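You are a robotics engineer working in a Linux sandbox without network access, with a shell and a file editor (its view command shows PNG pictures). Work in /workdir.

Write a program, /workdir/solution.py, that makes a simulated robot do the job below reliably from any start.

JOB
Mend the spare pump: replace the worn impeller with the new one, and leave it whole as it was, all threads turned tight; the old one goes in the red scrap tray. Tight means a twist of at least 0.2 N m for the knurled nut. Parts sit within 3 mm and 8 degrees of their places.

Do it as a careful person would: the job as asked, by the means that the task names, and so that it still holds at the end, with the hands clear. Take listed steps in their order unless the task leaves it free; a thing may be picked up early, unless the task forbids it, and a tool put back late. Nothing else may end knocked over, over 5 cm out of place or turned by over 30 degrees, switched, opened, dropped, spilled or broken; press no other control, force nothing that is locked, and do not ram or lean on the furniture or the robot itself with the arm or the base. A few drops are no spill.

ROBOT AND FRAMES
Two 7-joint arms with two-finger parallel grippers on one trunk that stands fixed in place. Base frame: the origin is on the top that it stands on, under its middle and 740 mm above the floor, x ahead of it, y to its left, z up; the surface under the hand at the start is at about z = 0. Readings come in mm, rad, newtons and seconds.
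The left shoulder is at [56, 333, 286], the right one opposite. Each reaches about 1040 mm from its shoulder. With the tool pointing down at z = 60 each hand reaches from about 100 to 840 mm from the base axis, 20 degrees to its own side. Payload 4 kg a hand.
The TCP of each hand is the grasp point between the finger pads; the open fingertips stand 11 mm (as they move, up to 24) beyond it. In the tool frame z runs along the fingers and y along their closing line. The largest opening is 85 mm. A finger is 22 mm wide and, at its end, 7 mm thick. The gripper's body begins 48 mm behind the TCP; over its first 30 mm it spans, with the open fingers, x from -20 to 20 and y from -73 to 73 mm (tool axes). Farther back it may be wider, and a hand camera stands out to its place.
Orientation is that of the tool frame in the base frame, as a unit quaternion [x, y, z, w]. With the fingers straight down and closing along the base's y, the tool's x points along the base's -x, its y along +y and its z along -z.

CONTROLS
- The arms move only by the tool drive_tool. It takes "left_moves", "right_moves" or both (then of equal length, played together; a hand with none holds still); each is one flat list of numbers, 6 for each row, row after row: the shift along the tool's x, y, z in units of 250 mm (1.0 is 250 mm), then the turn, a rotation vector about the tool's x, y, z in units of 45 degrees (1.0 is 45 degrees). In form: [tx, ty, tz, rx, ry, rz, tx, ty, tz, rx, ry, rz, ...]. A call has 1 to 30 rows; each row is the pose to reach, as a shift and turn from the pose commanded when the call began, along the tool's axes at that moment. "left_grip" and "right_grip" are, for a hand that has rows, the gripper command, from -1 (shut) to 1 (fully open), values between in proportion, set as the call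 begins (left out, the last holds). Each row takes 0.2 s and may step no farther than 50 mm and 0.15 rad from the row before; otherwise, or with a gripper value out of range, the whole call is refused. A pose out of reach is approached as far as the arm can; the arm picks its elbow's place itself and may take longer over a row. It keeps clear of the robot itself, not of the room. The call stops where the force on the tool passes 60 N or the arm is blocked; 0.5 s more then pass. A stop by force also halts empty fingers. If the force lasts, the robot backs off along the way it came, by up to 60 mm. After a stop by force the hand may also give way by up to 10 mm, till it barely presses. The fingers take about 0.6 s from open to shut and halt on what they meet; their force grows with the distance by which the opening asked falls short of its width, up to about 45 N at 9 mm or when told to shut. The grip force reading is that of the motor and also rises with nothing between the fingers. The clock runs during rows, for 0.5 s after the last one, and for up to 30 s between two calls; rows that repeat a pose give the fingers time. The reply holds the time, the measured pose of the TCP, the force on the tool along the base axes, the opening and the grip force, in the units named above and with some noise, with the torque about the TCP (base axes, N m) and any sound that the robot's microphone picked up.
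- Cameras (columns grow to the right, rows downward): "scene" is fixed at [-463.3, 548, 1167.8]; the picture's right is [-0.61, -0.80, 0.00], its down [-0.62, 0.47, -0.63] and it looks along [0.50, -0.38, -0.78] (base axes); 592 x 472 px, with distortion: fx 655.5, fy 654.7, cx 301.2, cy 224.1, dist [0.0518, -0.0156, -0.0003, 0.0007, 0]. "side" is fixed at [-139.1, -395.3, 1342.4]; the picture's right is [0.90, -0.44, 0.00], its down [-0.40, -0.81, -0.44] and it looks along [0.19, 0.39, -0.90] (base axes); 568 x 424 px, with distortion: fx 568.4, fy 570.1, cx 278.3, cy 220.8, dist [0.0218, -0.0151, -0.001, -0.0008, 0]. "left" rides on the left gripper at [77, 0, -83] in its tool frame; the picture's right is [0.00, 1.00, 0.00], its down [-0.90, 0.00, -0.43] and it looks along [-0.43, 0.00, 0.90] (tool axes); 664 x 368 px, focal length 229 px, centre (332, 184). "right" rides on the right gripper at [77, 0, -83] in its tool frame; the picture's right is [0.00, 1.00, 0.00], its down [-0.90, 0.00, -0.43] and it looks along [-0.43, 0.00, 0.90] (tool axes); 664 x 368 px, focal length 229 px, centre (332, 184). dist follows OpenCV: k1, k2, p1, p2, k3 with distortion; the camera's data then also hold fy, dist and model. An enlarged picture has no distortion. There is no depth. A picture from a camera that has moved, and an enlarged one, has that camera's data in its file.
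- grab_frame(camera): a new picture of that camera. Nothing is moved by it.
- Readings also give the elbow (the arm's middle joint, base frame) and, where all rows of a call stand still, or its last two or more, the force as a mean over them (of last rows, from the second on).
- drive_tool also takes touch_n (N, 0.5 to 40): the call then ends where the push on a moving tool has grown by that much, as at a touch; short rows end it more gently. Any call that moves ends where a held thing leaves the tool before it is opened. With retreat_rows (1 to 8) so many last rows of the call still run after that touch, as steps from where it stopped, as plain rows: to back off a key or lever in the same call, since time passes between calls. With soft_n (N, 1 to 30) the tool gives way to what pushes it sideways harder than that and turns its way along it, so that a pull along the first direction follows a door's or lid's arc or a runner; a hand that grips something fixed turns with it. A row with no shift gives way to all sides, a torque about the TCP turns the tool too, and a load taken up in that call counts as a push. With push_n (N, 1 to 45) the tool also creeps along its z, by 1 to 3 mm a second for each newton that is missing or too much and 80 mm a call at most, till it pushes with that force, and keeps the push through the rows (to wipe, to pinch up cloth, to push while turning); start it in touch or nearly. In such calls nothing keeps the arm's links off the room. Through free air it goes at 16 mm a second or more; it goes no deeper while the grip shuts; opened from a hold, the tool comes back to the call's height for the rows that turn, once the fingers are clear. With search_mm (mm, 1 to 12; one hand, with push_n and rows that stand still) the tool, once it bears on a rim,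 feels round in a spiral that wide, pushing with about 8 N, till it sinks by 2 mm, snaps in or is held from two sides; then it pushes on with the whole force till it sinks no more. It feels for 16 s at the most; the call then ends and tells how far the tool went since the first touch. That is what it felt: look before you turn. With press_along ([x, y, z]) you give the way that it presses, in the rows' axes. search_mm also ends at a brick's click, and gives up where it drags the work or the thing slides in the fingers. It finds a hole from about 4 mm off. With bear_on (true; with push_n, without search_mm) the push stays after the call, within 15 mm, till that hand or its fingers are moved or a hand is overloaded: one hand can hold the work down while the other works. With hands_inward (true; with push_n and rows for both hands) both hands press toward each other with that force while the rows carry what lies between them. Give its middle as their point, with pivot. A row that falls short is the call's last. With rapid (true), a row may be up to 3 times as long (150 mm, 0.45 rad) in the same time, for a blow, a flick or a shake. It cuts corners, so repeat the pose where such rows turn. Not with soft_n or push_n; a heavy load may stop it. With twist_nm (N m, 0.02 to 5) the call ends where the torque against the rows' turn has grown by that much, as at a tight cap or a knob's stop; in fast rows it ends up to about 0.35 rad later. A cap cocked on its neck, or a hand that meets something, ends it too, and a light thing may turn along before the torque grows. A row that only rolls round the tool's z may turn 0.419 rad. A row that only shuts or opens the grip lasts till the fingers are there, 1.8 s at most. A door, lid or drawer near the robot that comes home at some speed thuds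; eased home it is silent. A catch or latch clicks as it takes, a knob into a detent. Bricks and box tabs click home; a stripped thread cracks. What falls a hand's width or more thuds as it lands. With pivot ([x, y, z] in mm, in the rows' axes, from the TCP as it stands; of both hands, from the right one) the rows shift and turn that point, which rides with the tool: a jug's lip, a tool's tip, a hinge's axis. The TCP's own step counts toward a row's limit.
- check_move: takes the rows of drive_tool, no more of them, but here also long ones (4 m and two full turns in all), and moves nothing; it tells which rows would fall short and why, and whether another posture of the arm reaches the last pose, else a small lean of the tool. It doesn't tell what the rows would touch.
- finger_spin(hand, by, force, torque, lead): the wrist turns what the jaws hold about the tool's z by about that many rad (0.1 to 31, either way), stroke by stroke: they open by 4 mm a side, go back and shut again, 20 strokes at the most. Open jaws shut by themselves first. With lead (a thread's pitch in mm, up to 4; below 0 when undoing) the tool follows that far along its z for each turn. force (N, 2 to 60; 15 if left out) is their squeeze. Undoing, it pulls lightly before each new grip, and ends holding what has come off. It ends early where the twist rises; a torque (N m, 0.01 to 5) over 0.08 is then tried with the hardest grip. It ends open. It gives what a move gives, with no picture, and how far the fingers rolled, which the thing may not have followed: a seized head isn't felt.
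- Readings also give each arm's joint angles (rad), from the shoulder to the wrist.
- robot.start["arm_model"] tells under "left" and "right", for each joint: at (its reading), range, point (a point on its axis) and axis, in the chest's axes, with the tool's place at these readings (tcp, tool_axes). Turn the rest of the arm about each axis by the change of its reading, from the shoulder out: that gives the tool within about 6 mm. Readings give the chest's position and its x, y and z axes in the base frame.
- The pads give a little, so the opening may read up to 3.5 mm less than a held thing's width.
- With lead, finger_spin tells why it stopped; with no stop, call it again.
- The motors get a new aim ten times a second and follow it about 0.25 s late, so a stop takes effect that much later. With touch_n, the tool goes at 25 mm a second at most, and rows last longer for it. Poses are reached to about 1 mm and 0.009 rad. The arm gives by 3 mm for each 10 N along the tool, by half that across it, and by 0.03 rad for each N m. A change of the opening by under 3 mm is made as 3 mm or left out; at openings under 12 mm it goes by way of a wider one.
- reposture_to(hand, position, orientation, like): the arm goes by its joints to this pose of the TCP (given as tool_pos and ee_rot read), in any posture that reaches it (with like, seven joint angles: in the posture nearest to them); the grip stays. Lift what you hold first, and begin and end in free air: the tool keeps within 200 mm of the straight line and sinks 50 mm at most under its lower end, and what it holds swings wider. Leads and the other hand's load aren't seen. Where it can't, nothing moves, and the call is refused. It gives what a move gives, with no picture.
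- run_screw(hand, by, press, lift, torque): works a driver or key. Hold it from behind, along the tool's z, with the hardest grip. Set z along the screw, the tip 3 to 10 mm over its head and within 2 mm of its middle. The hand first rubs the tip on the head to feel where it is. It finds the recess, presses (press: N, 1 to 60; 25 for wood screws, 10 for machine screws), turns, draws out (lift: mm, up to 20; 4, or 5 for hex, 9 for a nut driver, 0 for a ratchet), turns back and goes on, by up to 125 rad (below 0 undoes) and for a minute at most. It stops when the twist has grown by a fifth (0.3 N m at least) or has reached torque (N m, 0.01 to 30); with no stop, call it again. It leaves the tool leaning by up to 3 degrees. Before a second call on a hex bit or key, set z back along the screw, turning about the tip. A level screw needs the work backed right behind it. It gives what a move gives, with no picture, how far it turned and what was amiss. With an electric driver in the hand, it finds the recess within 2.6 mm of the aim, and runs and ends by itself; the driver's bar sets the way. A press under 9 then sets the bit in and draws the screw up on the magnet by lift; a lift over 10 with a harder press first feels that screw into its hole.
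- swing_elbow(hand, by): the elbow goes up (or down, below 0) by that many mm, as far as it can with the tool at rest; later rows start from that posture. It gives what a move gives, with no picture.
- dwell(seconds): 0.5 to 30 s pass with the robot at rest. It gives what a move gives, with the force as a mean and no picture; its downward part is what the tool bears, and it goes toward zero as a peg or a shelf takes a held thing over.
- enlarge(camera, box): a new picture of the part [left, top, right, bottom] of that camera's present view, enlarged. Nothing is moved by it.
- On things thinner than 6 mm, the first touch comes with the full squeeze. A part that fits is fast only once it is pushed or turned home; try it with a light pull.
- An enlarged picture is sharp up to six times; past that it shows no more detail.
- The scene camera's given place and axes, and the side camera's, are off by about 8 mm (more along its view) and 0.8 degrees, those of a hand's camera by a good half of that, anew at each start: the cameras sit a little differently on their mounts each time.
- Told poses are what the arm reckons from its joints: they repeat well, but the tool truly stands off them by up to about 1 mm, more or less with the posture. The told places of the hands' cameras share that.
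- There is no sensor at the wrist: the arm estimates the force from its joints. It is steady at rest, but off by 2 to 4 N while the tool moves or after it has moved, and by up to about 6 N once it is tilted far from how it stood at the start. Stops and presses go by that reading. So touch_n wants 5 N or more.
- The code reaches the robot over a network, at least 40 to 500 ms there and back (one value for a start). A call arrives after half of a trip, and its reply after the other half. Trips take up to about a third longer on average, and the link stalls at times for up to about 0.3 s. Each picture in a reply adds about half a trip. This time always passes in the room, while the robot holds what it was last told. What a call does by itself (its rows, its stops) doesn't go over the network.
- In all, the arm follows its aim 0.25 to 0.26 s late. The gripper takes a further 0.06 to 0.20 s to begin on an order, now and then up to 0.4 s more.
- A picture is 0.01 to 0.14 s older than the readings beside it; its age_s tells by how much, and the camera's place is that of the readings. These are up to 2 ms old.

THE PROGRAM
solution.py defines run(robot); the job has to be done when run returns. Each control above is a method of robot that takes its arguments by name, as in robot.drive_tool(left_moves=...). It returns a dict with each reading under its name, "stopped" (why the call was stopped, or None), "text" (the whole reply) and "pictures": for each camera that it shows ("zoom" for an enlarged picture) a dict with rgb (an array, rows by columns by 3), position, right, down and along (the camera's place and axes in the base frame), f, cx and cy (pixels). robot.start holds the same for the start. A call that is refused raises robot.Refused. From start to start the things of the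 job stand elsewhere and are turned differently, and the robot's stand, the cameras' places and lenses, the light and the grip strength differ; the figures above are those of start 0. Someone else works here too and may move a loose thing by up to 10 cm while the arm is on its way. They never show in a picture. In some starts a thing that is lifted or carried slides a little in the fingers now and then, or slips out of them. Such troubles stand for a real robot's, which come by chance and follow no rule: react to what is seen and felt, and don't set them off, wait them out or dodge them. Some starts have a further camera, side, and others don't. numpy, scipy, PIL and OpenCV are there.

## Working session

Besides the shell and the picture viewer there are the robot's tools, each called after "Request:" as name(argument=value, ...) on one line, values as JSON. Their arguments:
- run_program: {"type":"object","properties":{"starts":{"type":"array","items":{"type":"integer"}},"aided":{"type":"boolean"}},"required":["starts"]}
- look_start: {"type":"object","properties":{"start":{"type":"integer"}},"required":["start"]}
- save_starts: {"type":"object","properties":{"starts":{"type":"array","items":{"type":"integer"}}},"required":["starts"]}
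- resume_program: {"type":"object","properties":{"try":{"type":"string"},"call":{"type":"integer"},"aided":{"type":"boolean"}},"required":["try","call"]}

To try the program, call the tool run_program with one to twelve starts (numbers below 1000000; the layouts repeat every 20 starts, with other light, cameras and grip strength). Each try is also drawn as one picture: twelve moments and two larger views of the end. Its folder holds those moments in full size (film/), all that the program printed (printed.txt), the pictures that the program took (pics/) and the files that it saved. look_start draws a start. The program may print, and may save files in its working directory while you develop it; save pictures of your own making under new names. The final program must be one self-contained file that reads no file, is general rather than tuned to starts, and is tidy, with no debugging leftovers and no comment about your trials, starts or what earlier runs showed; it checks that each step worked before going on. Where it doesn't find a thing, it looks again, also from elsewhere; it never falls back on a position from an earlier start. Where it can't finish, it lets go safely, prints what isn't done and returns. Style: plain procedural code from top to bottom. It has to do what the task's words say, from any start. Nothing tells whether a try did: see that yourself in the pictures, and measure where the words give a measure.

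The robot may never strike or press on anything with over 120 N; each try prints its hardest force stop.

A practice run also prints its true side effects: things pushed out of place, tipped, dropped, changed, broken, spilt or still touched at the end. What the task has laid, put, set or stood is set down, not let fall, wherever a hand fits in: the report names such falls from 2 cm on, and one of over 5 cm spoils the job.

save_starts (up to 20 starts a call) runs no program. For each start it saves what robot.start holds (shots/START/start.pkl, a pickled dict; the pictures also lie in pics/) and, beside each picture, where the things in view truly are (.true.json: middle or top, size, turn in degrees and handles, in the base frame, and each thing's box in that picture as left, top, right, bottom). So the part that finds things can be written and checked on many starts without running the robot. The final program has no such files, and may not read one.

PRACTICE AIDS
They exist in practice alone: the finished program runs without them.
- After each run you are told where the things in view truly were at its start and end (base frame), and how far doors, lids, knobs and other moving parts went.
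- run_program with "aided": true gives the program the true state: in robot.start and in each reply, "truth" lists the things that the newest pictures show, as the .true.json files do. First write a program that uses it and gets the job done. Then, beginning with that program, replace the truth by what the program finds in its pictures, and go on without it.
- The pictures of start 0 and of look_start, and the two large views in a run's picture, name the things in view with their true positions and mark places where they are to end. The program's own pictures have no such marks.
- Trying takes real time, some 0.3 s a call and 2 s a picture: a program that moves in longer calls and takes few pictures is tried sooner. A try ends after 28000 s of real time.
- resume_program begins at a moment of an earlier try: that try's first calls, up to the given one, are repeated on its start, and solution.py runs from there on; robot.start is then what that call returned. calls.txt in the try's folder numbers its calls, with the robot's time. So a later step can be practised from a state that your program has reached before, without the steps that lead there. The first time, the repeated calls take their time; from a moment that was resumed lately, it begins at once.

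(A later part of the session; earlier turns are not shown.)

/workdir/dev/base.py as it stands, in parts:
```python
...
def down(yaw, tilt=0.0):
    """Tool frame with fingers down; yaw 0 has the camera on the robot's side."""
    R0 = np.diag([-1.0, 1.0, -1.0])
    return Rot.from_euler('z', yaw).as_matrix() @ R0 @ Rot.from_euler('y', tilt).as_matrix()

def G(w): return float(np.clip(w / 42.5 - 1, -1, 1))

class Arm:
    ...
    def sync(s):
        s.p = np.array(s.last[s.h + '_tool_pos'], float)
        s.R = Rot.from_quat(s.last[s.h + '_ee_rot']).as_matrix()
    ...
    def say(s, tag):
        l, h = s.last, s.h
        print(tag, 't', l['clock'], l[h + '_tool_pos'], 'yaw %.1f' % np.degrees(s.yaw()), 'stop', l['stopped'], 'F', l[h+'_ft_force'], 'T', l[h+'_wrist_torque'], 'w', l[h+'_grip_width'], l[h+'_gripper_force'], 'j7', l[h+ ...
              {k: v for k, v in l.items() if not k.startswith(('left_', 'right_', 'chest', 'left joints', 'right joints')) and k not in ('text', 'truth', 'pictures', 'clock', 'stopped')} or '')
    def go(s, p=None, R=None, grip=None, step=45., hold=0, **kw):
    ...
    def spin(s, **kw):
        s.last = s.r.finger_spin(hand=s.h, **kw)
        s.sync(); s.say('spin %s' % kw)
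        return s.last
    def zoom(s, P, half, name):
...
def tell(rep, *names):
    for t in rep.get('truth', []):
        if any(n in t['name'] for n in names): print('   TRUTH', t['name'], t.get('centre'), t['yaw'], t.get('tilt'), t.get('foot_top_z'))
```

Request:
run_program(starts=[10], aided=true)

```text
start 10: the program ran to its end; ended at 67 s after 12 calls; force stops 0; side effects: none; picture: runs/004_start10/film.png
truly, at the start (base frame, mm): new impeller middle [199.0, 274.0, 13.0], turned 133.0 degrees; wear plate middle [210.0, 50.0, 53.0], turned -90.0 degrees; pump cover middle [200.0, 50.0, 66.0], turned -90.0 degrees; knurled nut middle [237.0, 3.0, 63.0], turned -90.0 degrees; knurled nut middle [237.0, 97.0, 63.0], turned -90.0 degrees; knurled nut middle [156.0, 50.0, 63.0], turned -90.0 degrees; worn impeller middle [210.0, 50.0, 45.0], turned -90.0 degrees; red scrap tray top [190.0, -220.0, 4.0], turned -90.0 degrees; parts box middle [560.0, 490.0, 58.0], turned -85.0 degrees; leaflet middle [499.0, 160.0, 133.0], turned -90.0 degrees; scrap tray middle [190.0, -220.0, 15.0], turned -90.0 degrees
truly, at the end (base frame, mm): new impeller middle [199.0, 274.0, 13.0], turned 133.0 degrees; wear plate middle [210.0, 50.0, 53.0], turned -90.0 degrees; pump cover middle [200.0, 50.0, 66.0], turned -90.0 degrees; knurled nut middle [237.0, 3.0, 63.0], turned -90.0 degrees; knurled nut middle [237.0, 97.0, 64.0], turned -90.0 degrees; knurled nut middle [156.0, 50.0, 63.0], turned -90.0 degrees; worn impeller middle [210.0, 50.0, 45.0], turned -90.0 degrees; red scrap tray top [190.0, -220.0, 4.0], turned -90.0 degrees; leaflet middle [499.0, 160.0, 133.0], turned -90.0 degrees; scrap tray middle [190.0, -220.0, 15.0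], turned -90.0 degrees; thread tape middle [570.0, -430.0, 8.0], turned -90.0 degrees
 stop None F [1.0, -0.2, -0.4] T [0.07, 0.16, 0.04] w 85.1 0.1 j7 3.063 
go [330 250 300] t 5.5 [329.6, 249.8, 300.9] yaw -0.0 stop None F [-0.8, 0.5, 1.1] T [-0.08, -0.17, -0.01] w 0.0 33.9 j7 -2.744 
go [330 250  40] t 7.4 [329.6, 249.7, 40.0] yaw 0.0 stop None F [0.8, 0.1, 1.0] T [-0.06, -0.01, -0.02] w 0.0 33.6 j7 -2.18 
go [330 250  15] t 10.2 [330.1, 249.9, 24.2] yaw -0.1 stop stopped in row 11 (left hand): the force on the tool changed by as much as was asked; the commanded pose now lies on the row's line, as far along as the tool got F [-0.3, 0.9, 1.1] T [-0.19, -0.17, 0.07] w 0.0 33.9 j7 -2.1 {'stopped in row 11 (left hand)': "the force on the tool changed by as much as was asked; the commanded pose now lies on the row's line, as far along as the tool got"}
dwell t 11.4 [330.2, 250.0, 24.2] yaw -0.1 stop None F [-0.3, 1.0, 0.9] T [-0.18, -0.16, 0.08] w 0.0 33.3 j7 -2.1 
go [330 250 150] t 12.7 [328.9, 249.9, 150.5] yaw -0.1 stop None F [0.3, 1.0, 0.5] T [-0.21, -0.05, -0.14] w 40.1 0.1 j7 -2.532 
go [237.   96.8 150. ] t 14.3 [236.3, 96.6, 149.6] yaw -0.1 stop None F [0.3, 0.3, 1.3] T [0.01, 0.02, -0.06] w 40.1 0.0 j7 -2.985 
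go [237.   96.8  85. ] t 15.6 [237.1, 97.1, 85.1] yaw 0.0 stop None F [0.2, 1.7, 2.3] T [-0.22, -0.13, 0.02] w 40.1 0.0 j7 -2.836 
spin {'by': -6.28, 'lead': -1.0, 'force': 40, 'torque': 1.0} t 66.2 [237.0, 96.0, 85.8] yaw 179.7 stop None F [0.3, -0.1, 1.2] T [0.03, 0.04, 0.02] w 38.8 0.1 j7 -0.545 {'fingers rolled': -6.283, 'strokes': 4}
clock: 66.2
left_tool_pos: [237.0, 96.0, 85.8]
left_ee_rot: [1.0, -0.003, 0.002, -0.002]
left_ft_force: [0.3, -0.1, 1.2]
left_mean force: [0.27, -0.1, 1.25]
left_wrist_torque: [0.03, 0.04, 0.02]
left_grip_width: 38.8
left_gripper_force: 0.1
left_joint angles: [1.271, 0.393, 0.443, 2.32, -0.346, 0.489, -0.545]
left_elbow: [113.9, 175.9, 673.9]
right_tool_pos: [400.1, -399.9, 330.4]
right_ee_rot: [0.0, 1.0, 0.001, 0.0]
right_ft_force: [1.4, -0.3, -0.2]
right_mean force: [1.39, -0.28, -0.18]
right_wrist_torque: [0.04, 0.17, 0.07]
right_grip_width: 85.1
right_gripper_force: 0.1
right_joint angles: [-1.175, 0.271, -1.223, 1.656, 0.257, 1.396, 3.06]
right_elbow: [92.1, -431.9, 692.9]
chest position: [-0.4, -0.0, 286.0]
chest axes: [[1.0, 0.0, 0.0], [0.0, 1.0, 0.0], [0.0, 0.0, 1.0]]
fingers rolled: -6.283
strokes: 4
   TRUTH knurled nut [237.0, 3.0, 63.0] -90.0 0 [56.0, 71.0]
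   TRUTH knurled nut [237.0, 97.0, 64.0] -90.0 0 [57.0, 72.0]
   TRUTH knurled nut [156.0, 50.0, 63.0] -90.0 0 [56.0, 71.0]
```

```bash
cd /workdir; cat > dev/sheet.py <<'E'
import sys, glob
from PIL import Image, ImageDraw
def sheet(fs, out, cols=3, scale=1.0):
    ims=[Image.open(f).convert('RGB') for f in fs]
    ims=[i.resize((int(i.width*scale),int(i.height*scale)),Image.LANCZOS) if scale!=1 else i for i in ims]
    w=max(i.width for i in ims); h=max(i.height for i in ims)
    cols=min(cols,len(ims))
    W=Image.new('RGB',(cols*w,((len(ims)+cols-1)//cols)*h))
    for j,(f,im) in enumerate(zip(fs,ims)):
        W.paste(im,((j%cols)*w,(j//cols)*h)); ImageDraw.Draw(W).text(((j%cols)*w+3,(j//cols)*h+3),f.split('/')[-1],fill=(0,255,0))
    W.save(out)
if __name__=='__main__':
    cols=int(sys.argv[1]); scale=float(sys.argv[2])
    sheet(sys.argv[3:], 'view/s.png', cols, scale)
E
python3 dev/sheet.py 3 0.8 runs/004_start10/pics/*zoom.png
cat dev/base.py > solution.py; cat >> solution.py <<'E'

def run(robot):
    L = Arm(robot, 'left')
    for k in range(4):
        r = L.spin(by=-31, lead=-1.0, force=20)
        tell(L.zoom([237, 96.8, 71], 45, 'c%d' % k), 'nut')
        if r['left_grip_width'] < 30: break
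    print(r['text'][-400:])
E
```

```text
(no output)
```

View /workdir/view/s.png

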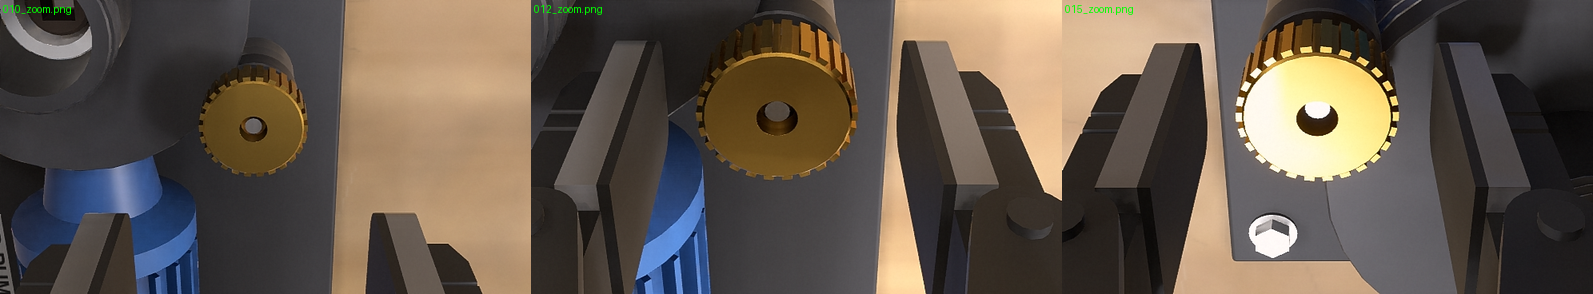

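Request:
resume_program(try="004_start10", call=12, aided=true)

```text
start 10: the program ran to its end; ended at 245 s after 6 calls; force stops 0; side effects: pump nut1 is still touched; picture: runs/005_start10/film.png
truly, at the start (base frame, mm): new impeller middle [199.0, 274.0, 13.0], turned 133.0 degrees; wear plate middle [210.0, 50.0, 53.0], turned -90.0 degrees; pump cover middle [200.0, 50.0, 66.0], turned -90.0 degrees; knurled nut middle [237.0, 3.0, 63.0], turned -90.0 degrees; knurled nut middle [237.0, 97.0, 63.0], turned -90.0 degrees; knurled nut middle [156.0, 50.0, 63.0], turned -90.0 degrees; worn impeller middle [210.0, 50.0, 45.0], turned -90.0 degrees; red scrap tray top [190.0, -220.0, 4.0], turned -90.0 degrees; parts box middle [560.0, 490.0, 58.0], turned -85.0 degrees; leaflet middle [499.0, 160.0, 133.0], turned -90.0 degrees; scrap tray middle [190.0, -220.0, 15.0], turned -90.0 degrees
truly, at the end (base frame, mm): new impeller middle [199.0, 274.0, 13.0], turned 133.0 degrees; wear plate middle [210.0, 50.0, 53.0], turned -90.0 degrees; pump cover middle [200.0, 50.0, 66.0], turned -90.0 degrees; knurled nut middle [237.0, 3.0, 63.0], turned -90.0 degrees; knurled nut middle [237.0, 97.0, 75.0], turned 92.0 degrees; knurled nut middle [156.0, 50.0, 63.0], turned -90.0 degrees; worn impeller middle [210.0, 50.0, 45.0], turned -90.0 degrees; red scrap tray top [190.0, -220.0, 4.0], turned -90.0 degrees; leaflet middle [499.0, 160.0, 133.0], turned -90.0 degrees; scrap tray middle [190.0, -220.0, 15.0], turned -90.0 degrees; thread tape middle [570.0, -430.0, 8.0], turned -90.0 degrees
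spin {'by': -31, 'lead': -1.0, 'force': 20} t 140.9 [237.6, 96.1, 88.0] yaw -11.0 stop None F [0.3, -0.1, 1.1] T [0.07, 0.04, -0.08] w 38.8 0.0 j7 -2.981 {'fingers rolled': -15.533, 'strokes': 6}
   TRUTH knurled nut [237.0, 3.0, 63.0] -90.0 0 [56.0, 71.0]
   TRUTH knurled nut [237.0, 97.0, 67.0] 80.0 0 [59.0, 74.0]
   TRUTH knurled nut [156.0, 50.0, 63.0] -90.0 0 [56.0, 71.0]
spin {'by': -31, 'lead': -1.0, 'force': 20} t 209.6 [237.3, 96.5, 89.8] yaw -1.0 stop None F [0.6, -0.7, 0.0] T [0.07, 0.1, -0.07] w 38.8 0.0 j7 -3.068 {'fingers rolled': -12.741, 'strokes': 5}
   TRUTH knurled nut [237.0, 3.0, 63.0] -90.0 0 [56.0, 71.0]
   TRUTH knurled nut [237.0, 97.0, 69.0] 91.0 0 [61.0, 76.0]
   TRUTH knurled nut [156.0, 50.0, 63.0] -90.0 0 [56.0, 71.0]
spin {'by': -31, 'lead': -1.0, 'force': 20} t 244.3 [237.8, 97.1, 95.8] yaw -1.0 stop it has come off its thread and is still held F [0.6, 1.3, -0.3] T [-0.1, -0.04, -0.17] w 26.0 42.0 j7 -3.011 {'fingers rolled': -6.283, 'strokes': 3}
   TRUTH knurled nut [237.0, 3.0, 63.0] -90.0 0 [56.0, 71.0]
   TRUTH knurled nut [237.0, 97.0, 75.0] 92.0 3 [66.0, 83.0]
   TRUTH knurled nut [156.0, 50.0, 63.0] -90.0 0 [56.0, 71.0]
: [1.5, -0.4, 0.0]
right_wrist_torque: [0.07, 0.17, 0.05]
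right_grip_width: 85.1
right_gripper_force: 0.1
right_joint angles: [-1.175, 0.271, -1.223, 1.656, 0.257, 1.396, 3.061]
right_elbow: [92.0, -431.9, 692.9]
chest position: [-0.4, -0.0, 286.0]
chest axes: [[1.0, 0.0, 0.0], [0.0, 1.0, 0.0], [0.0, 0.0, 1.0]]
fingers rolled: -6.283
strokes: 3
stopped: it has come off its thread and is still held
```

```bash
cd /workdir; cat >> dev/base.py <<'E'

def roll(A, ang, dz, grip=None, step=0.41, **kw):
    """Roll about the tool's z by ang while advancing dz along it."""
    n = int(np.ceil(abs(ang) / step))
    rows = []
    for k in range(1, n + 1):
        rows += [0, 0, dz * k / n / 250, 0, 0, ang * k / n / (np.pi / 4)]
    a = {A.h + '_moves': [float(x) for x in rows]}
    if grip is not None: a[A.h + '_grip'] = G(grip)
    A.last = A.r.drive_tool(**a, **kw)
    A.p = A.p + A.R[:, 2] * dz; A.R = A.R @ Rot.from_euler('z', ang).as_matrix()
    if A.last['stopped'] or kw: A.sync()
    A.say('roll %.2f %.2f' % (ang, dz))
    return A.last
def j7(A): return A.last[A.h + '_joint angles'][6]
E
cat dev/base.py > solution.py; cat >> solution.py <<'E'

def run(robot):
    L = Arm(robot, 'left')
    L.go([237, 96.8, 150], down(0))
    L.zoom(L.p + [0, 0, -14], 40, 'held')
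    L.zoom([237, 96.8, 66], 32, 'stud')
    L.go([330, 200, 150], down(0))
    L.go([330, 200, 35], down(0))
    L.go([330, 200, 20], down(0), touch_n=6, step=2)
    L.go(grip=40)
    L.go(L.p + [0, 0, 110])
    tell(L.zoom([330, 200, 15], 32, 'nut_table'), 'nut')
    P = np.array([237, 3.2, 85.])
    L.go(P + [0, 0, 60], down(0))
    roll(L, 2.5 - j7(L), 0)
    L.go(P)
    for k in range(9):
        L.go(grip=0)
        roll(L, -5.0, -5.0 / 6.283)
        tell(L.zoom(P - [0, 0, 14], 40, 's%d' % k), 'nut')
        if k >= 5:
            L.go(L.p + [0, 0, 2], hold=2)
            if L.last['left_ft_force'][2] > -3: break
            L.go(L.p - [0, 0, 2])
        L.go(grip=36)
        roll(L, 5.0, 0)
E
```

```text
(no output)
```

Request:
resume_program(try="005_start10", call=18, aided=true)

```text
start 10: the program ran to its end; ended at 324 s after 41 calls; force stops 0; side effects: none; picture: runs/006_start10/film.png
truly, at the start (base frame, mm): new impeller middle [199.0, 274.0, 13.0], turned 133.0 degrees; wear plate middle [210.0, 50.0, 53.0], turned -90.0 degrees; pump cover middle [200.0, 50.0, 66.0], turned -90.0 degrees; knurled nut middle [237.0, 3.0, 63.0], turned -90.0 degrees; knurled nut middle [237.0, 97.0, 63.0], turned -90.0 degrees; knurled nut middle [156.0, 50.0, 63.0], turned -90.0 degrees; worn impeller middle [210.0, 50.0, 45.0], turned -90.0 degrees; red scrap tray top [190.0, -220.0, 4.0], turned -90.0 degrees; parts box middle [560.0, 490.0, 58.0], turned -85.0 degrees; leaflet middle [499.0, 160.0, 133.0], turned -90.0 degrees; scrap tray middle [190.0, -220.0, 15.0], turned -90.0 degrees
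truly, at the end (base frame, mm): new impeller middle [199.0, 274.0, 13.0], turned 133.0 degrees; wear plate middle [210.0, 50.0, 53.0], turned -90.0 degrees; pump cover middle [200.0, 50.0, 66.0], turned -90.0 degrees; knurled nut middle [237.0, 3.0, 63.0], turned -90.0 degrees; knurled nut middle [329.0, 200.0, 8.0], turned 93.0 degrees; knurled nut middle [156.0, 50.0, 63.0], turned -90.0 degrees; worn impeller middle [210.0, 50.0, 45.0], turned -90.0 degrees; red scrap tray top [190.0, -220.0, 4.0], turned -90.0 degrees; leaflet middle [499.0, 160.0, 133.0], turned -90.0 degrees; scrap tray middle [190.0, -220.0, 15.0], turned -90.0 degrees; thread tape middle [570.0, -430.0, 8.0], turned -90.0 degrees
stop None F [-1.1, 1.8, -0.6] T [-0.16, -0.12, 0.0] w 0.0 34.5 j7 -2.443 
   TRUTH knurled nut [237.0, 3.0, 63.0] -90.0 0 [56.0, 71.0]
   TRUTH knurled nut [329.0, 200.0, 8.0] 93.0 0 [0.0, 15.0]
   TRUTH knurled nut [156.0, 50.0, 63.0] -90.0 0 [56.0, 71.0]
go [237.    3.2  87.4] t 290.1 [259.3, 48.3, 86.3] yaw -32.4 stop None F [-0.8, 1.7, -0.5] T [-0.17, -0.07, -0.01] w 35.9 0.0 j7 -2.442 
roll 5.00 0.00 t 294.4 [259.7, 48.4, 86.4] yaw 41.2 stop None F [0.1, -0.6, 0.4] T [0.22, 0.03, -0.04] w 35.9 0.0 j7 0.483 
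go [237.    3.2  87.4] t 295.4 [259.3, 48.4, 86.1] yaw 41.3 stop None F [0.2, -0.2, 0.5] T [0.13, 0.09, -0.06] w 0.0 33.9 j7 0.482 
roll -5.00 -0.80 t 299.8 [259.4, 48.6, 86.8] yaw -32.0 stop None F [0.6, 0.4, 0.8] T [-0.09, -0.01, 0.06] w 0.0 33.4 j7 -2.416 
   TRUTH knurled nut [237.0, 3.0, 63.0] -90.0 0 [56.0, 71.0]
   TRUTH knurled nut [329.0, 200.0, 8.0] 93.0 0 [0.0, 15.0]
   TRUTH knurled nut [156.0, 50.0, 63.0] -90.0 0 [56.0, 71.0]
go [237.    3.2  88.2] t 301.2 [259.5, 48.5, 86.8] yaw -32.2 stop None F [0.6, 0.8, 0.9] T [-0.14, 0.01, 0.01] w 35.9 0.1 j7 -2.416 
roll 5.00 0.00 t 305.5 [259.4, 49.4, 87.1] yaw 41.1 stop None F [-0.4, 1.1, 0.0] T [-0.16, -0.15, -0.15] w 35.9 0.1 j7 0.487 
go [237.    3.2  88.2] t 306.7 [259.5, 49.0, 86.8] yaw 41.3 stop None F [-0.4, 1.1, 0.7] T [-0.1, -0.2, -0.19] w 0.0 33.7 j7 0.485 
roll -5.00 -0.80 t 311.1 [259.3, 48.9, 87.4] yaw -32.0 stop None F [0.2, 0.5, 0.8] T [-0.05, 0.01, -0.13] w 0.0 33.6 j7 -2.429 
   TRUTH knurled nut [237.0, 3.0, 63.0] -90.0 0 [56.0, 71.0]
   TRUTH knurled nut [329.0, 200.0, 8.0] 93.0 0 [0.0, 15.0]
   TRUTH knurled nut [156.0, 50.0, 63.0] -90.0 0 [56.0, 71.0]
go [237.    3.2  89. ] t 312.6 [259.3, 49.3, 87.4] yaw -32.2 stop None F [0.2, 0.4, 0.8] T [-0.04, 0.01, -0.13] w 35.9 0.1 j7 -2.428 
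roll 5.00 0.00 t 317.0 [259.3, 48.7, 87.5] yaw 41.5 stop None F [1.5, 0.1, 0.7] T [0.07, 0.15, -0.03] w 35.9 0.1 j7 0.443 
go [237.    3.2  89. ] t 318.2 [259.1, 48.6, 87.4] yaw 41.3 stop None F [1.1, 0.3, 0.7] T [0.07, 0.08, -0.02] w 0.0 33.9 j7 0.443 
roll -5.00 -0.80 t 322.6 [259.3, 47.9, 88.6] yaw -32.0 stop None F [-0.3, -0.4, 0.5] T [0.12, -0.05, -0.09] w 0.0 34.0 j7 -2.407 
   TRUTH knurled nut [237.0, 3.0, 63.0] -90.0 0 [56.0, 71.0]
   TRUTH knurled nut [329.0, 200.0, 8.0] 93.0 0 [0.0, 15.0]
   TRUTH knurled nut [156.0, 50.0, 63.0] -90.0 0 [56.0, 71.0]
go [237.    3.2  91.8] t 324.1 [259.3, 48.3, 90.4] yaw -32.0 stop None F [-0.5, 0.0, 0.3] T [-0.05, -0.18, -0.25] w 0.0 34.0 j7 -2.407
```

```bash
cd /workdir; cut -c1-200 runs/006_start10/printed.txt | grep -v -e "237.0, 97" -e "156.0, 50" | head -70
```

```text
go [237.   96.8 150. ] t 245.5 [237.3, 97.3, 150.8] yaw 0.2 stop None F [0.4, 0.6, -0.4] T [-0.11, -0.13, -0.05] w 26.0 41.8 j7 -3.058 
go [330 200 150] t 247.4 [330.3, 200.9, 150.2] yaw 0.1 stop None F [0.1, -0.2, -0.1] T [0.02, -0.01, -0.07] w 26.0 42.3 j7 -2.606 
go [330 200  35] t 248.7 [329.7, 200.7, 34.9] yaw 0.1 stop None F [0.3, 0.9, -0.7] T [-0.07, -0.05, 0.11] w 26.0 42.0 j7 -2.286 
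go [330 200  20] t 250.5 [329.7, 200.3, 29.0] yaw 0.1 stop stopped in row 6 (left hand): the force on the tool changed by as much as was asked; the commanded pose now lies on the row's line, as far al
go [329.7 200.3  29. ] t 251.5 [329.7, 200.3, 28.9] yaw 0.1 stop None F [0.1, 0.5, -0.5] T [-0.12, -0.19, 0.1] w 39.5 0.0 j7 -2.269 
go [329.7 200.3 139. ] t 252.8 [330.2, 200.2, 138.9] yaw 0.1 stop None F [0.6, 0.0, 0.3] T [0.07, -0.06, -0.14] w 39.5 0.1 j7 -2.604 
   TRUTH knurled nut [237.0, 3.0, 63.0] -90.0 0 [56.0, 71.0]
   TRUTH knurled nut [329.0, 200.0, 8.0] 93.0 0 [0.0, 15.0]
go [237.    3.2 145. ] t 254.6 [258.5, 48.4, 143.9] yaw 0.2 stop None F [0.5, -1.0, 1.4] T [0.17, 0.09, -0.06] w 39.5 0.1 j7 -3.065 {'left hand out of reach, approached as far as the arm can': "row 4 
roll 5.56 0.00 t 259.4 [260.2, 48.1, 143.7] yaw 41.2 stop None F [0.5, 0.2, 1.2] T [-0.09, -0.07, 0.02] w 39.5 0.1 j7 0.522 
go [237.    3.2  85. ] t 260.4 [258.3, 48.7, 83.6] yaw 41.4 stop None F [0.2, 0.4, 0.9] T [-0.01, -0.02, -0.09] w 39.5 0.0 j7 0.405 
go [237.    3.2  85. ] t 261.7 [259.0, 48.8, 83.7] yaw 41.4 stop None F [0.4, 1.5, 0.9] T [-0.26, -0.03, -0.03] w 0.0 33.7 j7 0.408 
roll -5.00 -0.80 t 266.0 [258.9, 48.2, 84.9] yaw -32.0 stop None F [0.7, 0.4, 0.1] T [-0.06, 0.0, 0.07] w 0.0 34.3 j7 -2.398 
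   TRUTH knurled nut [237.0, 3.0, 63.0] -90.0 0 [56.0, 71.0]
   TRUTH knurled nut [329.0, 200.0, 8.0] 93.0 0 [0.0, 15.0]
go [237.    3.2  85.8] t 267.5 [258.9, 48.7, 84.9] yaw -32.0 stop None F [0.7, 0.3, 0.0] T [-0.05, 0.0, 0.07] w 35.9 0.1 j7 -2.396 
roll 5.00 0.00 t 271.7 [259.3, 48.2, 85.1] yaw 40.9 stop None F [0.6, 0.6, -0.1] T [-0.04, 0.19, -0.09] w 35.9 0.0 j7 0.496 
go [237.    3.2  85.8] t 273.0 [259.0, 48.4, 84.6] yaw 41.1 stop None F [0.2, 0.7, 0.8] T [-0.18, 0.08, -0.05] w 0.0 33.8 j7 0.492 
roll -5.00 -0.80 t 277.3 [259.8, 48.1, 86.0] yaw -32.0 stop None F [0.0, -0.3, -0.2] T [0.09, 0.03, 0.01] w 0.0 33.5 j7 -2.459 
   TRUTH knurled nut [237.0, 3.0, 63.0] -90.0 0 [56.0, 71.0]
   TRUTH knurled nut [329.0, 200.0, 8.0] 93.0 0 [0.0, 15.0]
go [237.    3.2  86.6] t 278.7 [259.7, 48.6, 85.6] yaw -32.3 stop None F [0.2, -0.4, -0.2] T [0.13, -0.01, 0.0] w 35.9 0.0 j7 -2.454 
roll 5.00 0.00 t 283.0 [259.2, 48.8, 85.3] yaw 40.9 stop None F [0.5, 0.8, 0.7] T [-0.13, 0.08, -0.12] w 35.9 0.0 j7 0.44 
go [237.    3.2  86.6] t 284.2 [258.8, 48.9, 85.0] yaw 41.1 stop None F [0.4, 0.3, 0.6] T [-0.06, 0.09, -0.01] w 0.0 33.8 j7 0.436 
roll -5.00 -0.80 t 288.6 [259.2, 47.8, 86.5] yaw -32.3 stop None F [-1.1, 1.8, -0.6] T [-0.16, -0.12, 0.0] w 0.0 34.5 j7 -2.443 
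   TRUTH knurled nut [237.0, 3.0, 63.0] -90.0 0 [56.0, 71.0]
   TRUTH knurled nut [329.0, 200.0, 8.0] 93.0 0 [0.0, 15.0]
go [237.    3.2  87.4] t 290.1 [259.3, 48.3, 86.3] yaw -32.4 stop None F [-0.8, 1.7, -0.5] T [-0.17, -0.07, -0.01] w 35.9 0.0 j7 -2.442 
roll 5.00 0.00 t 294.4 [259.7, 48.4, 86.4] yaw 41.2 stop None F [0.1, -0.6, 0.4] T [0.22, 0.03, -0.04] w 35.9 0.0 j7 0.483 
go [237.    3.2  87.4] t 295.4 [259.3, 48.4, 86.1] yaw 41.3 stop None F [0.2, -0.2, 0.5] T [0.13, 0.09, -0.06] w 0.0 33.9 j7 0.482 
roll -5.00 -0.80 t 299.8 [259.4, 48.6, 86.8] yaw -32.0 stop None F [0.6, 0.4, 0.8] T [-0.09, -0.01, 0.06] w 0.0 33.4 j7 -2.416 
   TRUTH knurled nut [237.0, 3.0, 63.0] -90.0 0 [56.0, 71.0]
   TRUTH knurled nut [329.0, 200.0, 8.0] 93.0 0 [0.0, 15.0]
go [237.    3.2  88.2] t 301.2 [259.5, 48.5, 86.8] yaw -32.2 stop None F [0.6, 0.8, 0.9] T [-0.14, 0.01, 0.01] w 35.9 0.1 j7 -2.416 
roll 5.00 0.00 t 305.5 [259.4, 49.4, 87.1] yaw 41.1 stop None F [-0.4, 1.1, 0.0] T [-0.16, -0.15, -0.15] w 35.9 0.1 j7 0.487 
go [237.    3.2  88.2] t 306.7 [259.5, 49.0, 86.8] yaw 41.3 stop None F [-0.4, 1.1, 0.7] T [-0.1, -0.2, -0.19] w 0.0 33.7 j7 0.485 
roll -5.00 -0.80 t 311.1 [259.3, 48.9, 87.4] yaw -32.0 stop None F [0.2, 0.5, 0.8] T [-0.05, 0.01, -0.13] w 0.0 33.6 j7 -2.429 
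   TRUTH knurled nut [237.0, 3.0, 63.0] -90.0 0 [56.0, 71.0]
   TRUTH knurled nut [329.0, 200.0, 8.0] 93.0 0 [0.0, 15.0]
go [237.    3.2  89. ] t 312.6 [259.3, 49.3, 87.4] yaw -32.2 stop None F [0.2, 0.4, 0.8] T [-0.04, 0.01, -0.13] w 35.9 0.1 j7 -2.428 
roll 5.00 0.00 t 317.0 [259.3, 48.7, 87.5] yaw 41.5 stop None F [1.5, 0.1, 0.7] T [0.07, 0.15, -0.03] w 35.9 0.1 j7 0.443 
go [237.    3.2  89. ] t 318.2 [259.1, 48.6, 87.4] yaw 41.3 stop None F [1.1, 0.3, 0.7] T [0.07, 0.08, -0.02] w 0.0 33.9 j7 0.443 
roll -5.00 -0.80 t 322.6 [259.3, 47.9, 88.6] yaw -32.0 stop None F [-0.3, -0.4, 0.5] T [0.12, -0.05, -0.09] w 0.0 34.0 j7 -2.407 
   TRUTH knurled nut [237.0, 3.0, 63.0] -90.0 0 [56.0, 71.0]
   TRUTH knurled nut [329.0, 200.0, 8.0] 93.0 0 [0.0, 15.0]
go [237.    3.2  91.8] t 324.1 [259.3, 48.3, 90.4] yaw -32.0 stop None F [-0.5, 0.0, 0.3] T [-0.05, -0.18, -0.25] w 0.0 34.0 j7 -2.407 
```

```bash
cd /workdir; cat > dev/base.py <<'E'
import numpy as np, cv2, pickle
from types import SimpleNamespace
from scipy.spatial.transform import Rotation as Rot

TIP = 24.0
class Trouble(Exception): pass

def wrap(a, period=2 * np.pi):
    return (a + period / 2) % period - period / 2

def down(yaw):
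    return Rot.from_euler('z', yaw).as_matrix() @ np.diag([-1.0, 1.0, -1.0])

def make_arm(robot, name):
    arm = SimpleNamespace(robot=robot, name=name, reply=robot.start, foot=np.array([60., 330. if name == 'left' else -330.]))
    resync(arm)
    return arm

def read(arm, key): return np.array(arm.reply[arm.name + '_' + key], float)
def measured(arm): return read(arm, 'tool_pos'), Rot.from_quat(read(arm, 'ee_rot')).as_matrix()
def yaw_of(R): return np.arctan2(-R[1, 0], -R[0, 0])
def resync(arm): arm.p, arm.R = measured(arm)
def azimuth(arm, p): return np.arctan2(p[1] - arm.foot[1], p[0] - arm.foot[0])

def say(arm, tag):
    l, h = arm.reply, arm.name
    extra = {k: str(v)[:110] for k, v in l.items() if not k.startswith(('left_', 'right_', 'chest', 'left joints', 'right joints', 'stopped in')) and k not in ('text', 'truth', 'pictures', 'clock', 'stopped')}
    p, R = measured(arm)
    print(tag, 't', l['clock'], p, 'yaw %.1f' % np.degrees(yaw_of(R)), 'tilt', np.round(np.degrees(R[:2, 2]), 1), 'F', l[h+'_ft_force'], 'Tz', l[h+'_wrist_torque'][2], 'w', l[h+'_grip_width'], 'j3/7', l[h+'_joint angles'][2], l[h+'_joint angles'][6], (l['stopped'] or '')[:70], extra or '')

def rows_for(arm, poses):
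    out = []
    for p, R in poses:
        out += list(arm.R.T @ (p - arm.p) / 250) + list(Rot.from_matrix(arm.R.T @ R).as_rotvec() / (np.pi / 4))
    return [float(x) for x in out]

def path(arm, legs, step=45., ang=0.14):
    poses, p0, y0 = [], arm.p, yaw_of(arm.R)
    for p, turn in legs:
        p = np.array(p, float)
        a = 0.41 if np.linalg.norm(p - p0) < 1e-6 else ang
        n = int(max(1, np.ceil(np.linalg.norm(p - p0) / step), np.ceil(abs(turn) / a)))
        poses += [(p0 + (p - p0) * k / n, down(y0 + turn * k / n)) for k in range(1, n + 1)]
        p0, y0 = p, y0 + turn
    return poses

def drive(arm, poses, grip=None, tag='', **kw):
    for i in range(0, len(poses), 30):
        part = poses[i:i + 30]
        a = {arm.name + '_moves': rows_for(arm, part)}
        if grip is not None: a[arm.name + '_grip'] = float(np.clip(grip / 42.5 - 1, -1, 1))
        arm.reply = arm.robot.drive_tool(**a, **kw)
        arm.p, arm.R = part[-1]
        say(arm, tag + ' %s' % np.round(arm.p, 1))
        short = any('out of reach' in k for k in arm.reply)
        if arm.reply['stopped'] or short or 'push_n' in kw:
            resync(arm)
            if short: raise Trouble('short')
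            return False
    return True

def go(arm, p=None, turn=0., grip=None, step=45., ang=.14, hold=0, **kw):
    poses = path(arm, [(arm.p if p is None else p, turn)], step, ang)
    return drive(arm, poses + poses[-1:] * hold, grip, 'go', **kw)

def check(arm, legs):
    r = arm.robot.check_move(**{arm.name + '_moves': rows_for(arm, path(arm, legs, 400., 1.5))})
    return r['text']

def travel(arm, p, yaw=None, high=150., grip=None, period=2 * np.pi):
    """yaw None: camera on the far side."""
    p = np.array(p, float)
    j7 = read(arm, 'joint angles')[6]
    ideal = j7 + azimuth(arm, p) - azimuth(arm, arm.p)
    turn = ideal if yaw is None else ideal + wrap(yaw - yaw_of(arm.R) - ideal, period)
    z = max(high, p[2])
    legs = [([*arm.p[:2], max(z, arm.p[2])], 0.), ([*p[:2], max(z, arm.p[2])], turn), (p, 0.)]
    t = check(arm, legs)
    if 'every row is in reach' not in t: raise Trouble(t)
    drive(arm, path(arm, legs), grip, 'travel')

def settle(arm, p, tol=0.25, n=4):
    p = np.array(p, float)
    for k in range(n):
        e = p - measured(arm)[0]
        if np.linalg.norm(e[:2]) < tol: break
        keepp = arm.p
        drive(arm, [(arm.p + e, arm.R)], tag='settle'); arm.p = keepp

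def spin(arm, **kw):
    arm.reply = arm.robot.finger_spin(hand=arm.name, **kw)
    resync(arm); say(arm, 'spin %s' % kw)

def zoom(arm, P, half, name):
    cp = arm.p + arm.R @ [77, 0, -83]
    ax = arm.R @ np.array([[0,1,0],[-0.9015,0,-0.4328],[-0.4328,0,0.9015]]).T
    d = ax.T @ (np.array(P, float) - cp)
    u = 332 + 229.1 * d[0] / d[2]; v = 184 + 229.1 * d[1] / d[2]
    hh = half; hw = half * 664 / 368
    u = np.clip(u, hw, 664 - hw); v = np.clip(v, hh, 368 - hh)
    r = arm.robot.enlarge(camera=arm.name, box=[int(u - hw), int(v - hh), int(u + hw), int(v + hh)])
    keep(name, r)
    return r

def keep(name, rep):
    pickle.dump(rep, open(name + '.pkl', 'wb'))
def tell(rep, *names, near=None):
    for t in rep.get('truth', []):
        if any(n in t['name'] for n in names) and (near is None or np.hypot(*(np.array(t['centre'][:2]) - near[:2])) < 30): print('   TRUTH', t['name'], t.get('centre'), t['yaw'], t.get('tilt'), t.get('foot_top_z'))
E
cat dev/base.py > solution.py; cat >> solution.py <<'E'

def run(robot):
    L = make_arm(robot, 'left')
    for P, spot in (([237, 3.2, 85.], [330, 150]), ([156, 50, 85.], [270, 180])):
        P = np.array(P)
        travel(L, P + [0, 0, 60], grip=38)
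        go(L, turn=-2.4)
        go(L, P); settle(L, P)
        for k in range(10):
            go(L, grip=0)
            poses = [(L.p + [0, 0, 0.8 * i / 13], down(yaw_of(L.R) + 5.0 * i / 13)) for i in range(1, 14)]
            drive(L, poses, tag='undo%d' % k)
            if k >= 6:
                go(L, L.p + [0, 0, 2.5], hold=2)
                tell(zoom(L, P - [0, 0, 14], 40, 's%d' % k), 'nut', near=P)
                if read(L, 'ft_force')[2] > -3: break
                go(L, L.p - [0, 0, 2.5])
            go(L, grip=36)
            go(L, turn=-5.0)
        go(L, [*P[:2], 140])
        zoom(L, L.p + [0, 0, -14], 40, 'held')
        travel(L, [*spot, 35], high=140)
        go(L, [*spot, 20], touch_n=6, step=2)
        go(L, grip=40)
E
```

```text
(no output)
```

Request:
resume_program(try="006_start10", call=27, aided=true)

```text
start 10: the program crashed; ended at 253 s after 1 calls; force stops 0; side effects: none; picture: runs/007_start10/film.png
truly, at the start (base frame, mm): new impeller middle [199.0, 274.0, 13.0], turned 133.0 degrees; wear plate middle [210.0, 50.0, 53.0], turned -90.0 degrees; pump cover middle [200.0, 50.0, 66.0], turned -90.0 degrees; knurled nut middle [237.0, 3.0, 63.0], turned -90.0 degrees; knurled nut middle [237.0, 97.0, 63.0], turned -90.0 degrees; knurled nut middle [156.0, 50.0, 63.0], turned -90.0 degrees; worn impeller middle [210.0, 50.0, 45.0], turned -90.0 degrees; red scrap tray top [190.0, -220.0, 4.0], turned -90.0 degrees; parts box middle [560.0, 490.0, 58.0], turned -85.0 degrees; leaflet middle [499.0, 160.0, 133.0], turned -90.0 degrees; scrap tray middle [190.0, -220.0, 15.0], turned -90.0 degrees
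truly, at the end (base frame, mm): new impeller middle [199.0, 274.0, 13.0], turned 133.0 degrees; wear plate middle [210.0, 50.0, 53.0], turned -90.0 degrees; pump cover middle [200.0, 50.0, 66.0], turned -90.0 degrees; knurled nut middle [237.0, 3.0, 63.0], turned -90.0 degrees; knurled nut middle [329.0, 200.0, 8.0], turned 93.0 degrees; knurled nut middle [156.0, 50.0, 63.0], turned -90.0 degrees; worn impeller middle [210.0, 50.0, 45.0], turned -90.0 degrees; red scrap tray top [190.0, -220.0, 4.0], turned -90.0 degrees; leaflet middle [499.0, 160.0, 133.0], turned -90.0 degrees; thread tape middle [570.0, -430.0, 8.0], turned -90.0 degrees; parts box middle [560.0, 490.0, 58.0], turned -85.0 degrees; scrap tray middle [190.0, -220.0, 15.0], turned -90.0 degrees
Traceback (most recent call last):
  File "solution.py", line 115, in run
    travel(L, P + [0, 0, 60], grip=38)
    ~~~~~~^^^^^^^^^^^^^^^^^^^^^^^^^^^^
  File "solution.py", line 79, in travel
    if 'every row is in reach' not in t: raise Trouble(t)
                                         ^^^^^^^^^^^^^^^^
<run_path>.Trouble: left hand would fall short: row 4, 5 (row 4: the arm would meet the robot's body; short by 43.0 mm and 3.089 rad; another posture of the arm reaches the last pose)
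```

```bash
cd /workdir; cat > dev/kin.py <<'E'
import numpy as np, pickle
from scipy.spatial.transform import Rotation as Rot
def fk(m, q, chest=(0,0,285.8)):
    R=np.eye(3); t=np.zeros(3); ax=[]; pts=[]
    for a,p,d in zip(m['axis'],m['point'],np.array(q)-m['at']):
        a=R@np.array(a)/np.linalg.norm(a); p=R@np.array(p)+t
        ax.append(a); pts.append(p+chest)
        Q=Rot.from_rotvec(a*d).as_matrix(); R=Q@R; t=Q@(t-p)+p
    return R@np.array(m['tcp'])+t+chest, R@np.array(m['tool_axes']).T, np.array(ax), np.array(pts)
if __name__=='__main__':
    s=pickle.load(open('shots/0/start.pkl','rb'))
    for h in ('left','right'):
        m=s['arm_model'][h]
        p,R,ax,pts=fk(m,np.zeros(7)); print(h,p.round(1),R.round(2).tolist()); print(np.c_[ax,pts].round(2))
    m=s['arm_model']['left']
    q=np.array([0.143, 0.532, -1.225, 2.059, 0.611, 0.986, 1.449])
    print(fk(m,q)[0])
    for W in ([1]*7,):
      q=np.array([0.143, 0.532, -1.225, 2.059, 0.611, 0.986, 1.449])
      for k in range(100):
        p,R,ax,pts=fk(m,q)
        J=np.r_[np.cross(ax,p-pts).T/1000,ax.T]
        q=q+np.linalg.pinv(J)@np.r_[np.array([-20,0,-40])/1000,0,0,-np.pi/2]/100
      print(q.round(3),'\n real [0.171, 0.885, -1.499, 2.147, 0.99, 1.171, 2.548]')
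    for i in range(20):
        s=pickle.load(open(f'shots/{i}/start.pkl','rb')); print(i,s['left_joint angles'],s['right_joint angles'], s['arm_model']['left']['point'][0], s['arm_model']['right']['point'][0])
E
python3 dev/kin.py
```

```text
left [  60.   328.8 1330.4] [[-1.0, 0.0, -0.0], [-0.0, -1.0, 0.0], [-0.0, 0.0, 1.0]]
[[ 0.00000e+00  0.00000e+00 -1.00000e+00  6.00000e+01  3.30000e+02
   1.57500e+02]
 [-0.00000e+00  1.00000e+00  0.00000e+00  6.00000e+01  3.35420e+02
   2.85800e+02]
 [-0.00000e+00 -0.00000e+00  1.00000e+00  5.99900e+01  3.41750e+02
   4.96260e+02]
 [-0.00000e+00  1.00000e+00 -0.00000e+00  6.00000e+01  3.35390e+02
   7.06620e+02]
 [-0.00000e+00  0.00000e+00  1.00000e+00  6.00300e+01  3.29060e+02
   9.15030e+02]
 [-0.00000e+00  1.00000e+00 -0.00000e+00  5.99300e+01  3.28830e+02
   1.02092e+03]
 [-0.00000e+00  0.00000e+00  1.00000e+00  5.99100e+01  3.28710e+02
   1.18843e+03]]
right [  60.1 -328.5 1330.5] [[-1.0, 0.0, 0.0], [-0.0, -1.0, -0.0], [0.0, -0.0, 1.0]]
[[ 0.00000e+00  0.00000e+00  1.00000e+00  6.00000e+01 -3.30000e+02
   1.57500e+02]
 [-0.00000e+00  1.00000e+00  0.00000e+00  6.00000e+01 -3.35330e+02
   2.85800e+02]
 [-0.00000e+00 -0.00000e+00 -1.00000e+00  6.00300e+01 -3.41730e+02
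   4.96170e+02]
 [-0.00000e+00  1.00000e+00 -0.00000e+00  6.00100e+01 -3.35430e+02
   7.06590e+02]
 [-0.00000e+00 -0.00000e+00 -1.00000e+00  6.00600e+01 -3.28950e+02
   9.15000e+02]
 [-0.00000e+00  1.00000e+00  0.00000e+00  6.00600e+01 -3.28840e+02
   1.02098e+03]
 [-0.00000e+00  0.00000e+00 -1.00000e+00  6.00900e+01 -3.28620e+02
   1.18838e+03]]
[230.87636746  50.52474731 170.29461752]
[ 0.166  0.874 -1.498  2.154  0.992  1.161  2.539] 
 real [0.171, 0.885, -1.499, 2.147, 0.99, 1.171, 2.548]
0 [-0.916, 0.618, -1.662, 1.48, 0.618, 1.691, 2.464] [0.405, 0.431, -0.286, 1.377, 0.122, 1.351, 2.452] [60.0, 330.0, -128.3] [60.0, -330.0, -128.3]
1 [-0.374, 0.37, 0.436, 1.34, -0.154, 1.463, -2.34] [0.899, 0.433, 0.037, 1.213, -0.016, 1.494, 2.281] [60.0, 330.0, -128.3] [60.0, -330.0, -128.3]
2 [0.813, 0.621, 0.101, 0.77, -0.061, 1.752, 2.403] [-0.211, 0.429, 0.578, 1.339, -0.23, 1.442, -2.365] [60.0, 330.0, -128.3] [60.0, -330.0, -128.3]
3 [-0.415, 0.389, -0.848, 1.478, 0.293, 1.405, 2.698] [0.164, 0.405, -0.539, 1.457, 0.209, 1.339, 2.426] [60.0, 330.0, -128.3] [60.0, -330.0, -128.3]
4 [-0.501, 0.583, -0.958, 1.454, 0.478, 1.353, 2.658] [-0.185, 0.309, -0.836, 1.408, 0.227, 1.522, 2.501] [60.0, 330.0, -128.3] [60.0, -330.0, -128.3]
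5 [0.019, 0.241, 0.579, 1.595, -0.134, 1.346, -2.566] [0.859, 0.37, 0.056, 1.194, -0.021, 1.58, 2.334] [60.0, 330.0, -128.3] [60.0, -330.0, -128.3]
6 [0.55, 0.424, 1.031, 1.41, -0.361, 1.508, -2.677] [0.492, 0.227, -0.26, 1.443, 0.058, 1.478, 2.391] [60.0, 330.0, -128.3] [60.0, -330.0, -128.3]
7 [-0.045, 0.136, 0.459, 1.51, -0.061, 1.511, -2.637] [0.869, 0.403, 0.028, 1.176, -0.01, 1.562, 2.299] [60.0, 330.0, -128.3] [60.0, -330.0, -128.3]
8 [0.792, 0.614, 0.058, 0.78, -0.035, 1.745, 2.393] [-0.492, 0.374, 0.319, 1.375, -0.115, 1.41, -2.334] [60.0, 330.0, -128.3] [60.0, -330.0, -128.3]
9 [0.436, 0.436, -0.304, 1.103, 0.126, 1.62, 2.435] [0.443, 0.33, 1.084, 1.772, -0.311, 1.227, -2.417] [60.0, 330.0, -128.3] [60.0, -330.0, -128.3]
10 [0.627, 0.482, 1.239, 1.545, -0.457, 1.442, -2.505] [0.424, 0.208, -0.321, 1.422, 0.065, 1.524, 2.402] [60.0, 330.0, -128.3] [60.0, -330.0, -128.3]
11 [-0.396, 0.421, 0.405, 1.47, -0.168, 1.285, -2.323] [0.909, 0.457, 0.023, 1.157, -0.01, 1.525, 2.253] [60.0, 330.0, -128.3] [60.0, -330.0, -128.3]
12 [0.222, 0.236, 0.759, 1.738, -0.171, 1.237, -2.56] [0.871, 0.496, -0.033, 1.407, 0.017, 1.239, 2.238] [60.0, 330.0, -128.3] [60.0, -330.0, -128.3]
13 [-0.693, 0.456, -1.182, 1.566, 0.426, 1.407, 2.618] [0.447, 0.452, -0.243, 1.391, 0.108, 1.311, 2.447] [60.0, 330.0, -128.3] [60.0, -330.0, -128.3]
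14 [-0.799, 0.677, -1.564, 1.581, 0.677, 1.559, 2.368] [0.194, 0.405, -0.522, 1.41, 0.201, 1.379, 2.423] [60.0, 330.0, -128.3] [60.0, -330.0, -128.3]
15 [0.525, 0.461, 1.089, 1.457, -0.407, 1.468, -2.58] [0.281, 0.396, -0.408, 1.37, 0.155, 1.407, 2.454] [60.0, 330.0, -128.3] [60.0, -330.0, -128.3]
16 [-0.749, 0.567, -1.314, 1.665, 0.562, 1.356, 2.494] [0.25, 0.159, -0.45, 1.503, 0.068, 1.497, 2.442] [60.0, 330.0, -128.3] [60.0, -330.0, -128.3]
17 [2.131, -0.506, 1.33, 1.698, 0.494, 1.574, 2.309] [0.389, 0.197, -0.335, 1.534, 0.065, 1.421, 2.412] [60.0, 330.0, -128.3] [60.0, -330.0, -128.3]
18 [2.124, -0.499, 1.339, 1.7, 0.483, 1.564, 2.318] [-0.047, 0.342, -0.667, 1.593, 0.218, 1.281, 2.487] [60.0, 330.0, -128.3] [60.0, -330.0, -128.3]
19 [-0.278, 0.339, -0.574, 1.599, 0.19, 1.258, 2.812] [0.374, 0.389, -0.29, 1.314, 0.108, 1.454, 2.487] [60.0, 330.0, -128.3] [60.0, -330.0, -128.3]
```

```bash
cd /workdir; cat >> dev/base.py <<'E'

def posture(arm, p, yaw):
    """Joint angles with the elbow straight up, or None where the arm is too short or too folded."""
    r, h = np.hypot(*(np.array(p[:2]) - arm.foot)), p[2] + 309.5 - 285.8
    d = np.hypot(r, h)
    if not 246 < d < 725: return None
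    bend = np.arccos((d * d - 420.8 ** 2 - 314.3 ** 2) / (2 * 420.8 * 314.3))
    lean = np.arctan2(r, h) - np.arctan2(314.3 * np.sin(bend), 420.8 + 314.3 * np.cos(bend))
    s = -1 if arm.name == 'left' else 1
    az = azimuth(arm, p)
    return [s * az, lean, 0., bend, 0., np.pi - lean - bend, s * wrap(yaw - az - np.pi)]

def hop(arm, p, yaw=None):
    p = np.array(p, float)
    yaw = azimuth(arm, p) + np.pi if yaw is None else yaw
    like = posture(arm, p, yaw)
    arm.reply = arm.robot.reposture_to(hand=arm.name, position=[float(x) for x in p], orientation=[float(x) for x in Rot.from_matrix(down(yaw)).as_quat()], like=[float(x) for x in like])
    arm.p, arm.R = p, down(yaw)
    say(arm, 'hop %s %.1f' % (p, np.degrees(wrap(yaw)))); print('   like', np.round(like, 2), read(arm, 'joint angles'))

def travel(arm, p, yaw=None, high=140., grip=None):
    if arm.p[2] < high - 5: go(arm, [*arm.p[:2], high])
    hop(arm, [*p[:2], max(high, p[2])], yaw)
    if p[2] < high or grip is not None: go(arm, p, grip=grip)
E
cat dev/base.py > solution.py; cat >> solution.py <<'E'

def run(robot):
    L = make_arm(robot, 'left')
    for P, spot in (([237, 3.2, 85.], [330, 150]), ([156, 50, 85.], [270, 180])):
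        P = np.array(P)
        travel(L, P + [0, 0, 60], grip=38)
        print(check(L, [(L.p, -0.4)] * 9)); print(check(L, [(L.p, 0.4)] * 9))
        go(L, turn=-2.4)
        go(L, P); settle(L, P)
        for k in range(10):
            go(L, grip=0)
            poses = [(L.p + [0, 0, 0.8 * i / 13], down(yaw_of(L.R) + 5.0 * i / 13)) for i in range(1, 14)]
            drive(L, poses, tag='undo%d' % k)
            if k >= 6:
                go(L, L.p + [0, 0, 2.5], hold=2)
                tell(zoom(L, P - [0, 0, 14], 40, 's%d' % k), 'nut', near=P)
                if read(L, 'ft_force')[2] > -3: break
                go(L, L.p - [0, 0, 2.5])
            go(L, grip=36)
            go(L, turn=-5.0)
        go(L, [*P[:2], 140])
        zoom(L, L.p + [0, 0, -14], 40, 'held')
        travel(L, [*spot, 35], high=140)
        go(L, [*spot, 20], touch_n=6, step=2)
        go(L, grip=40)
E
```

```text
(no output)
```

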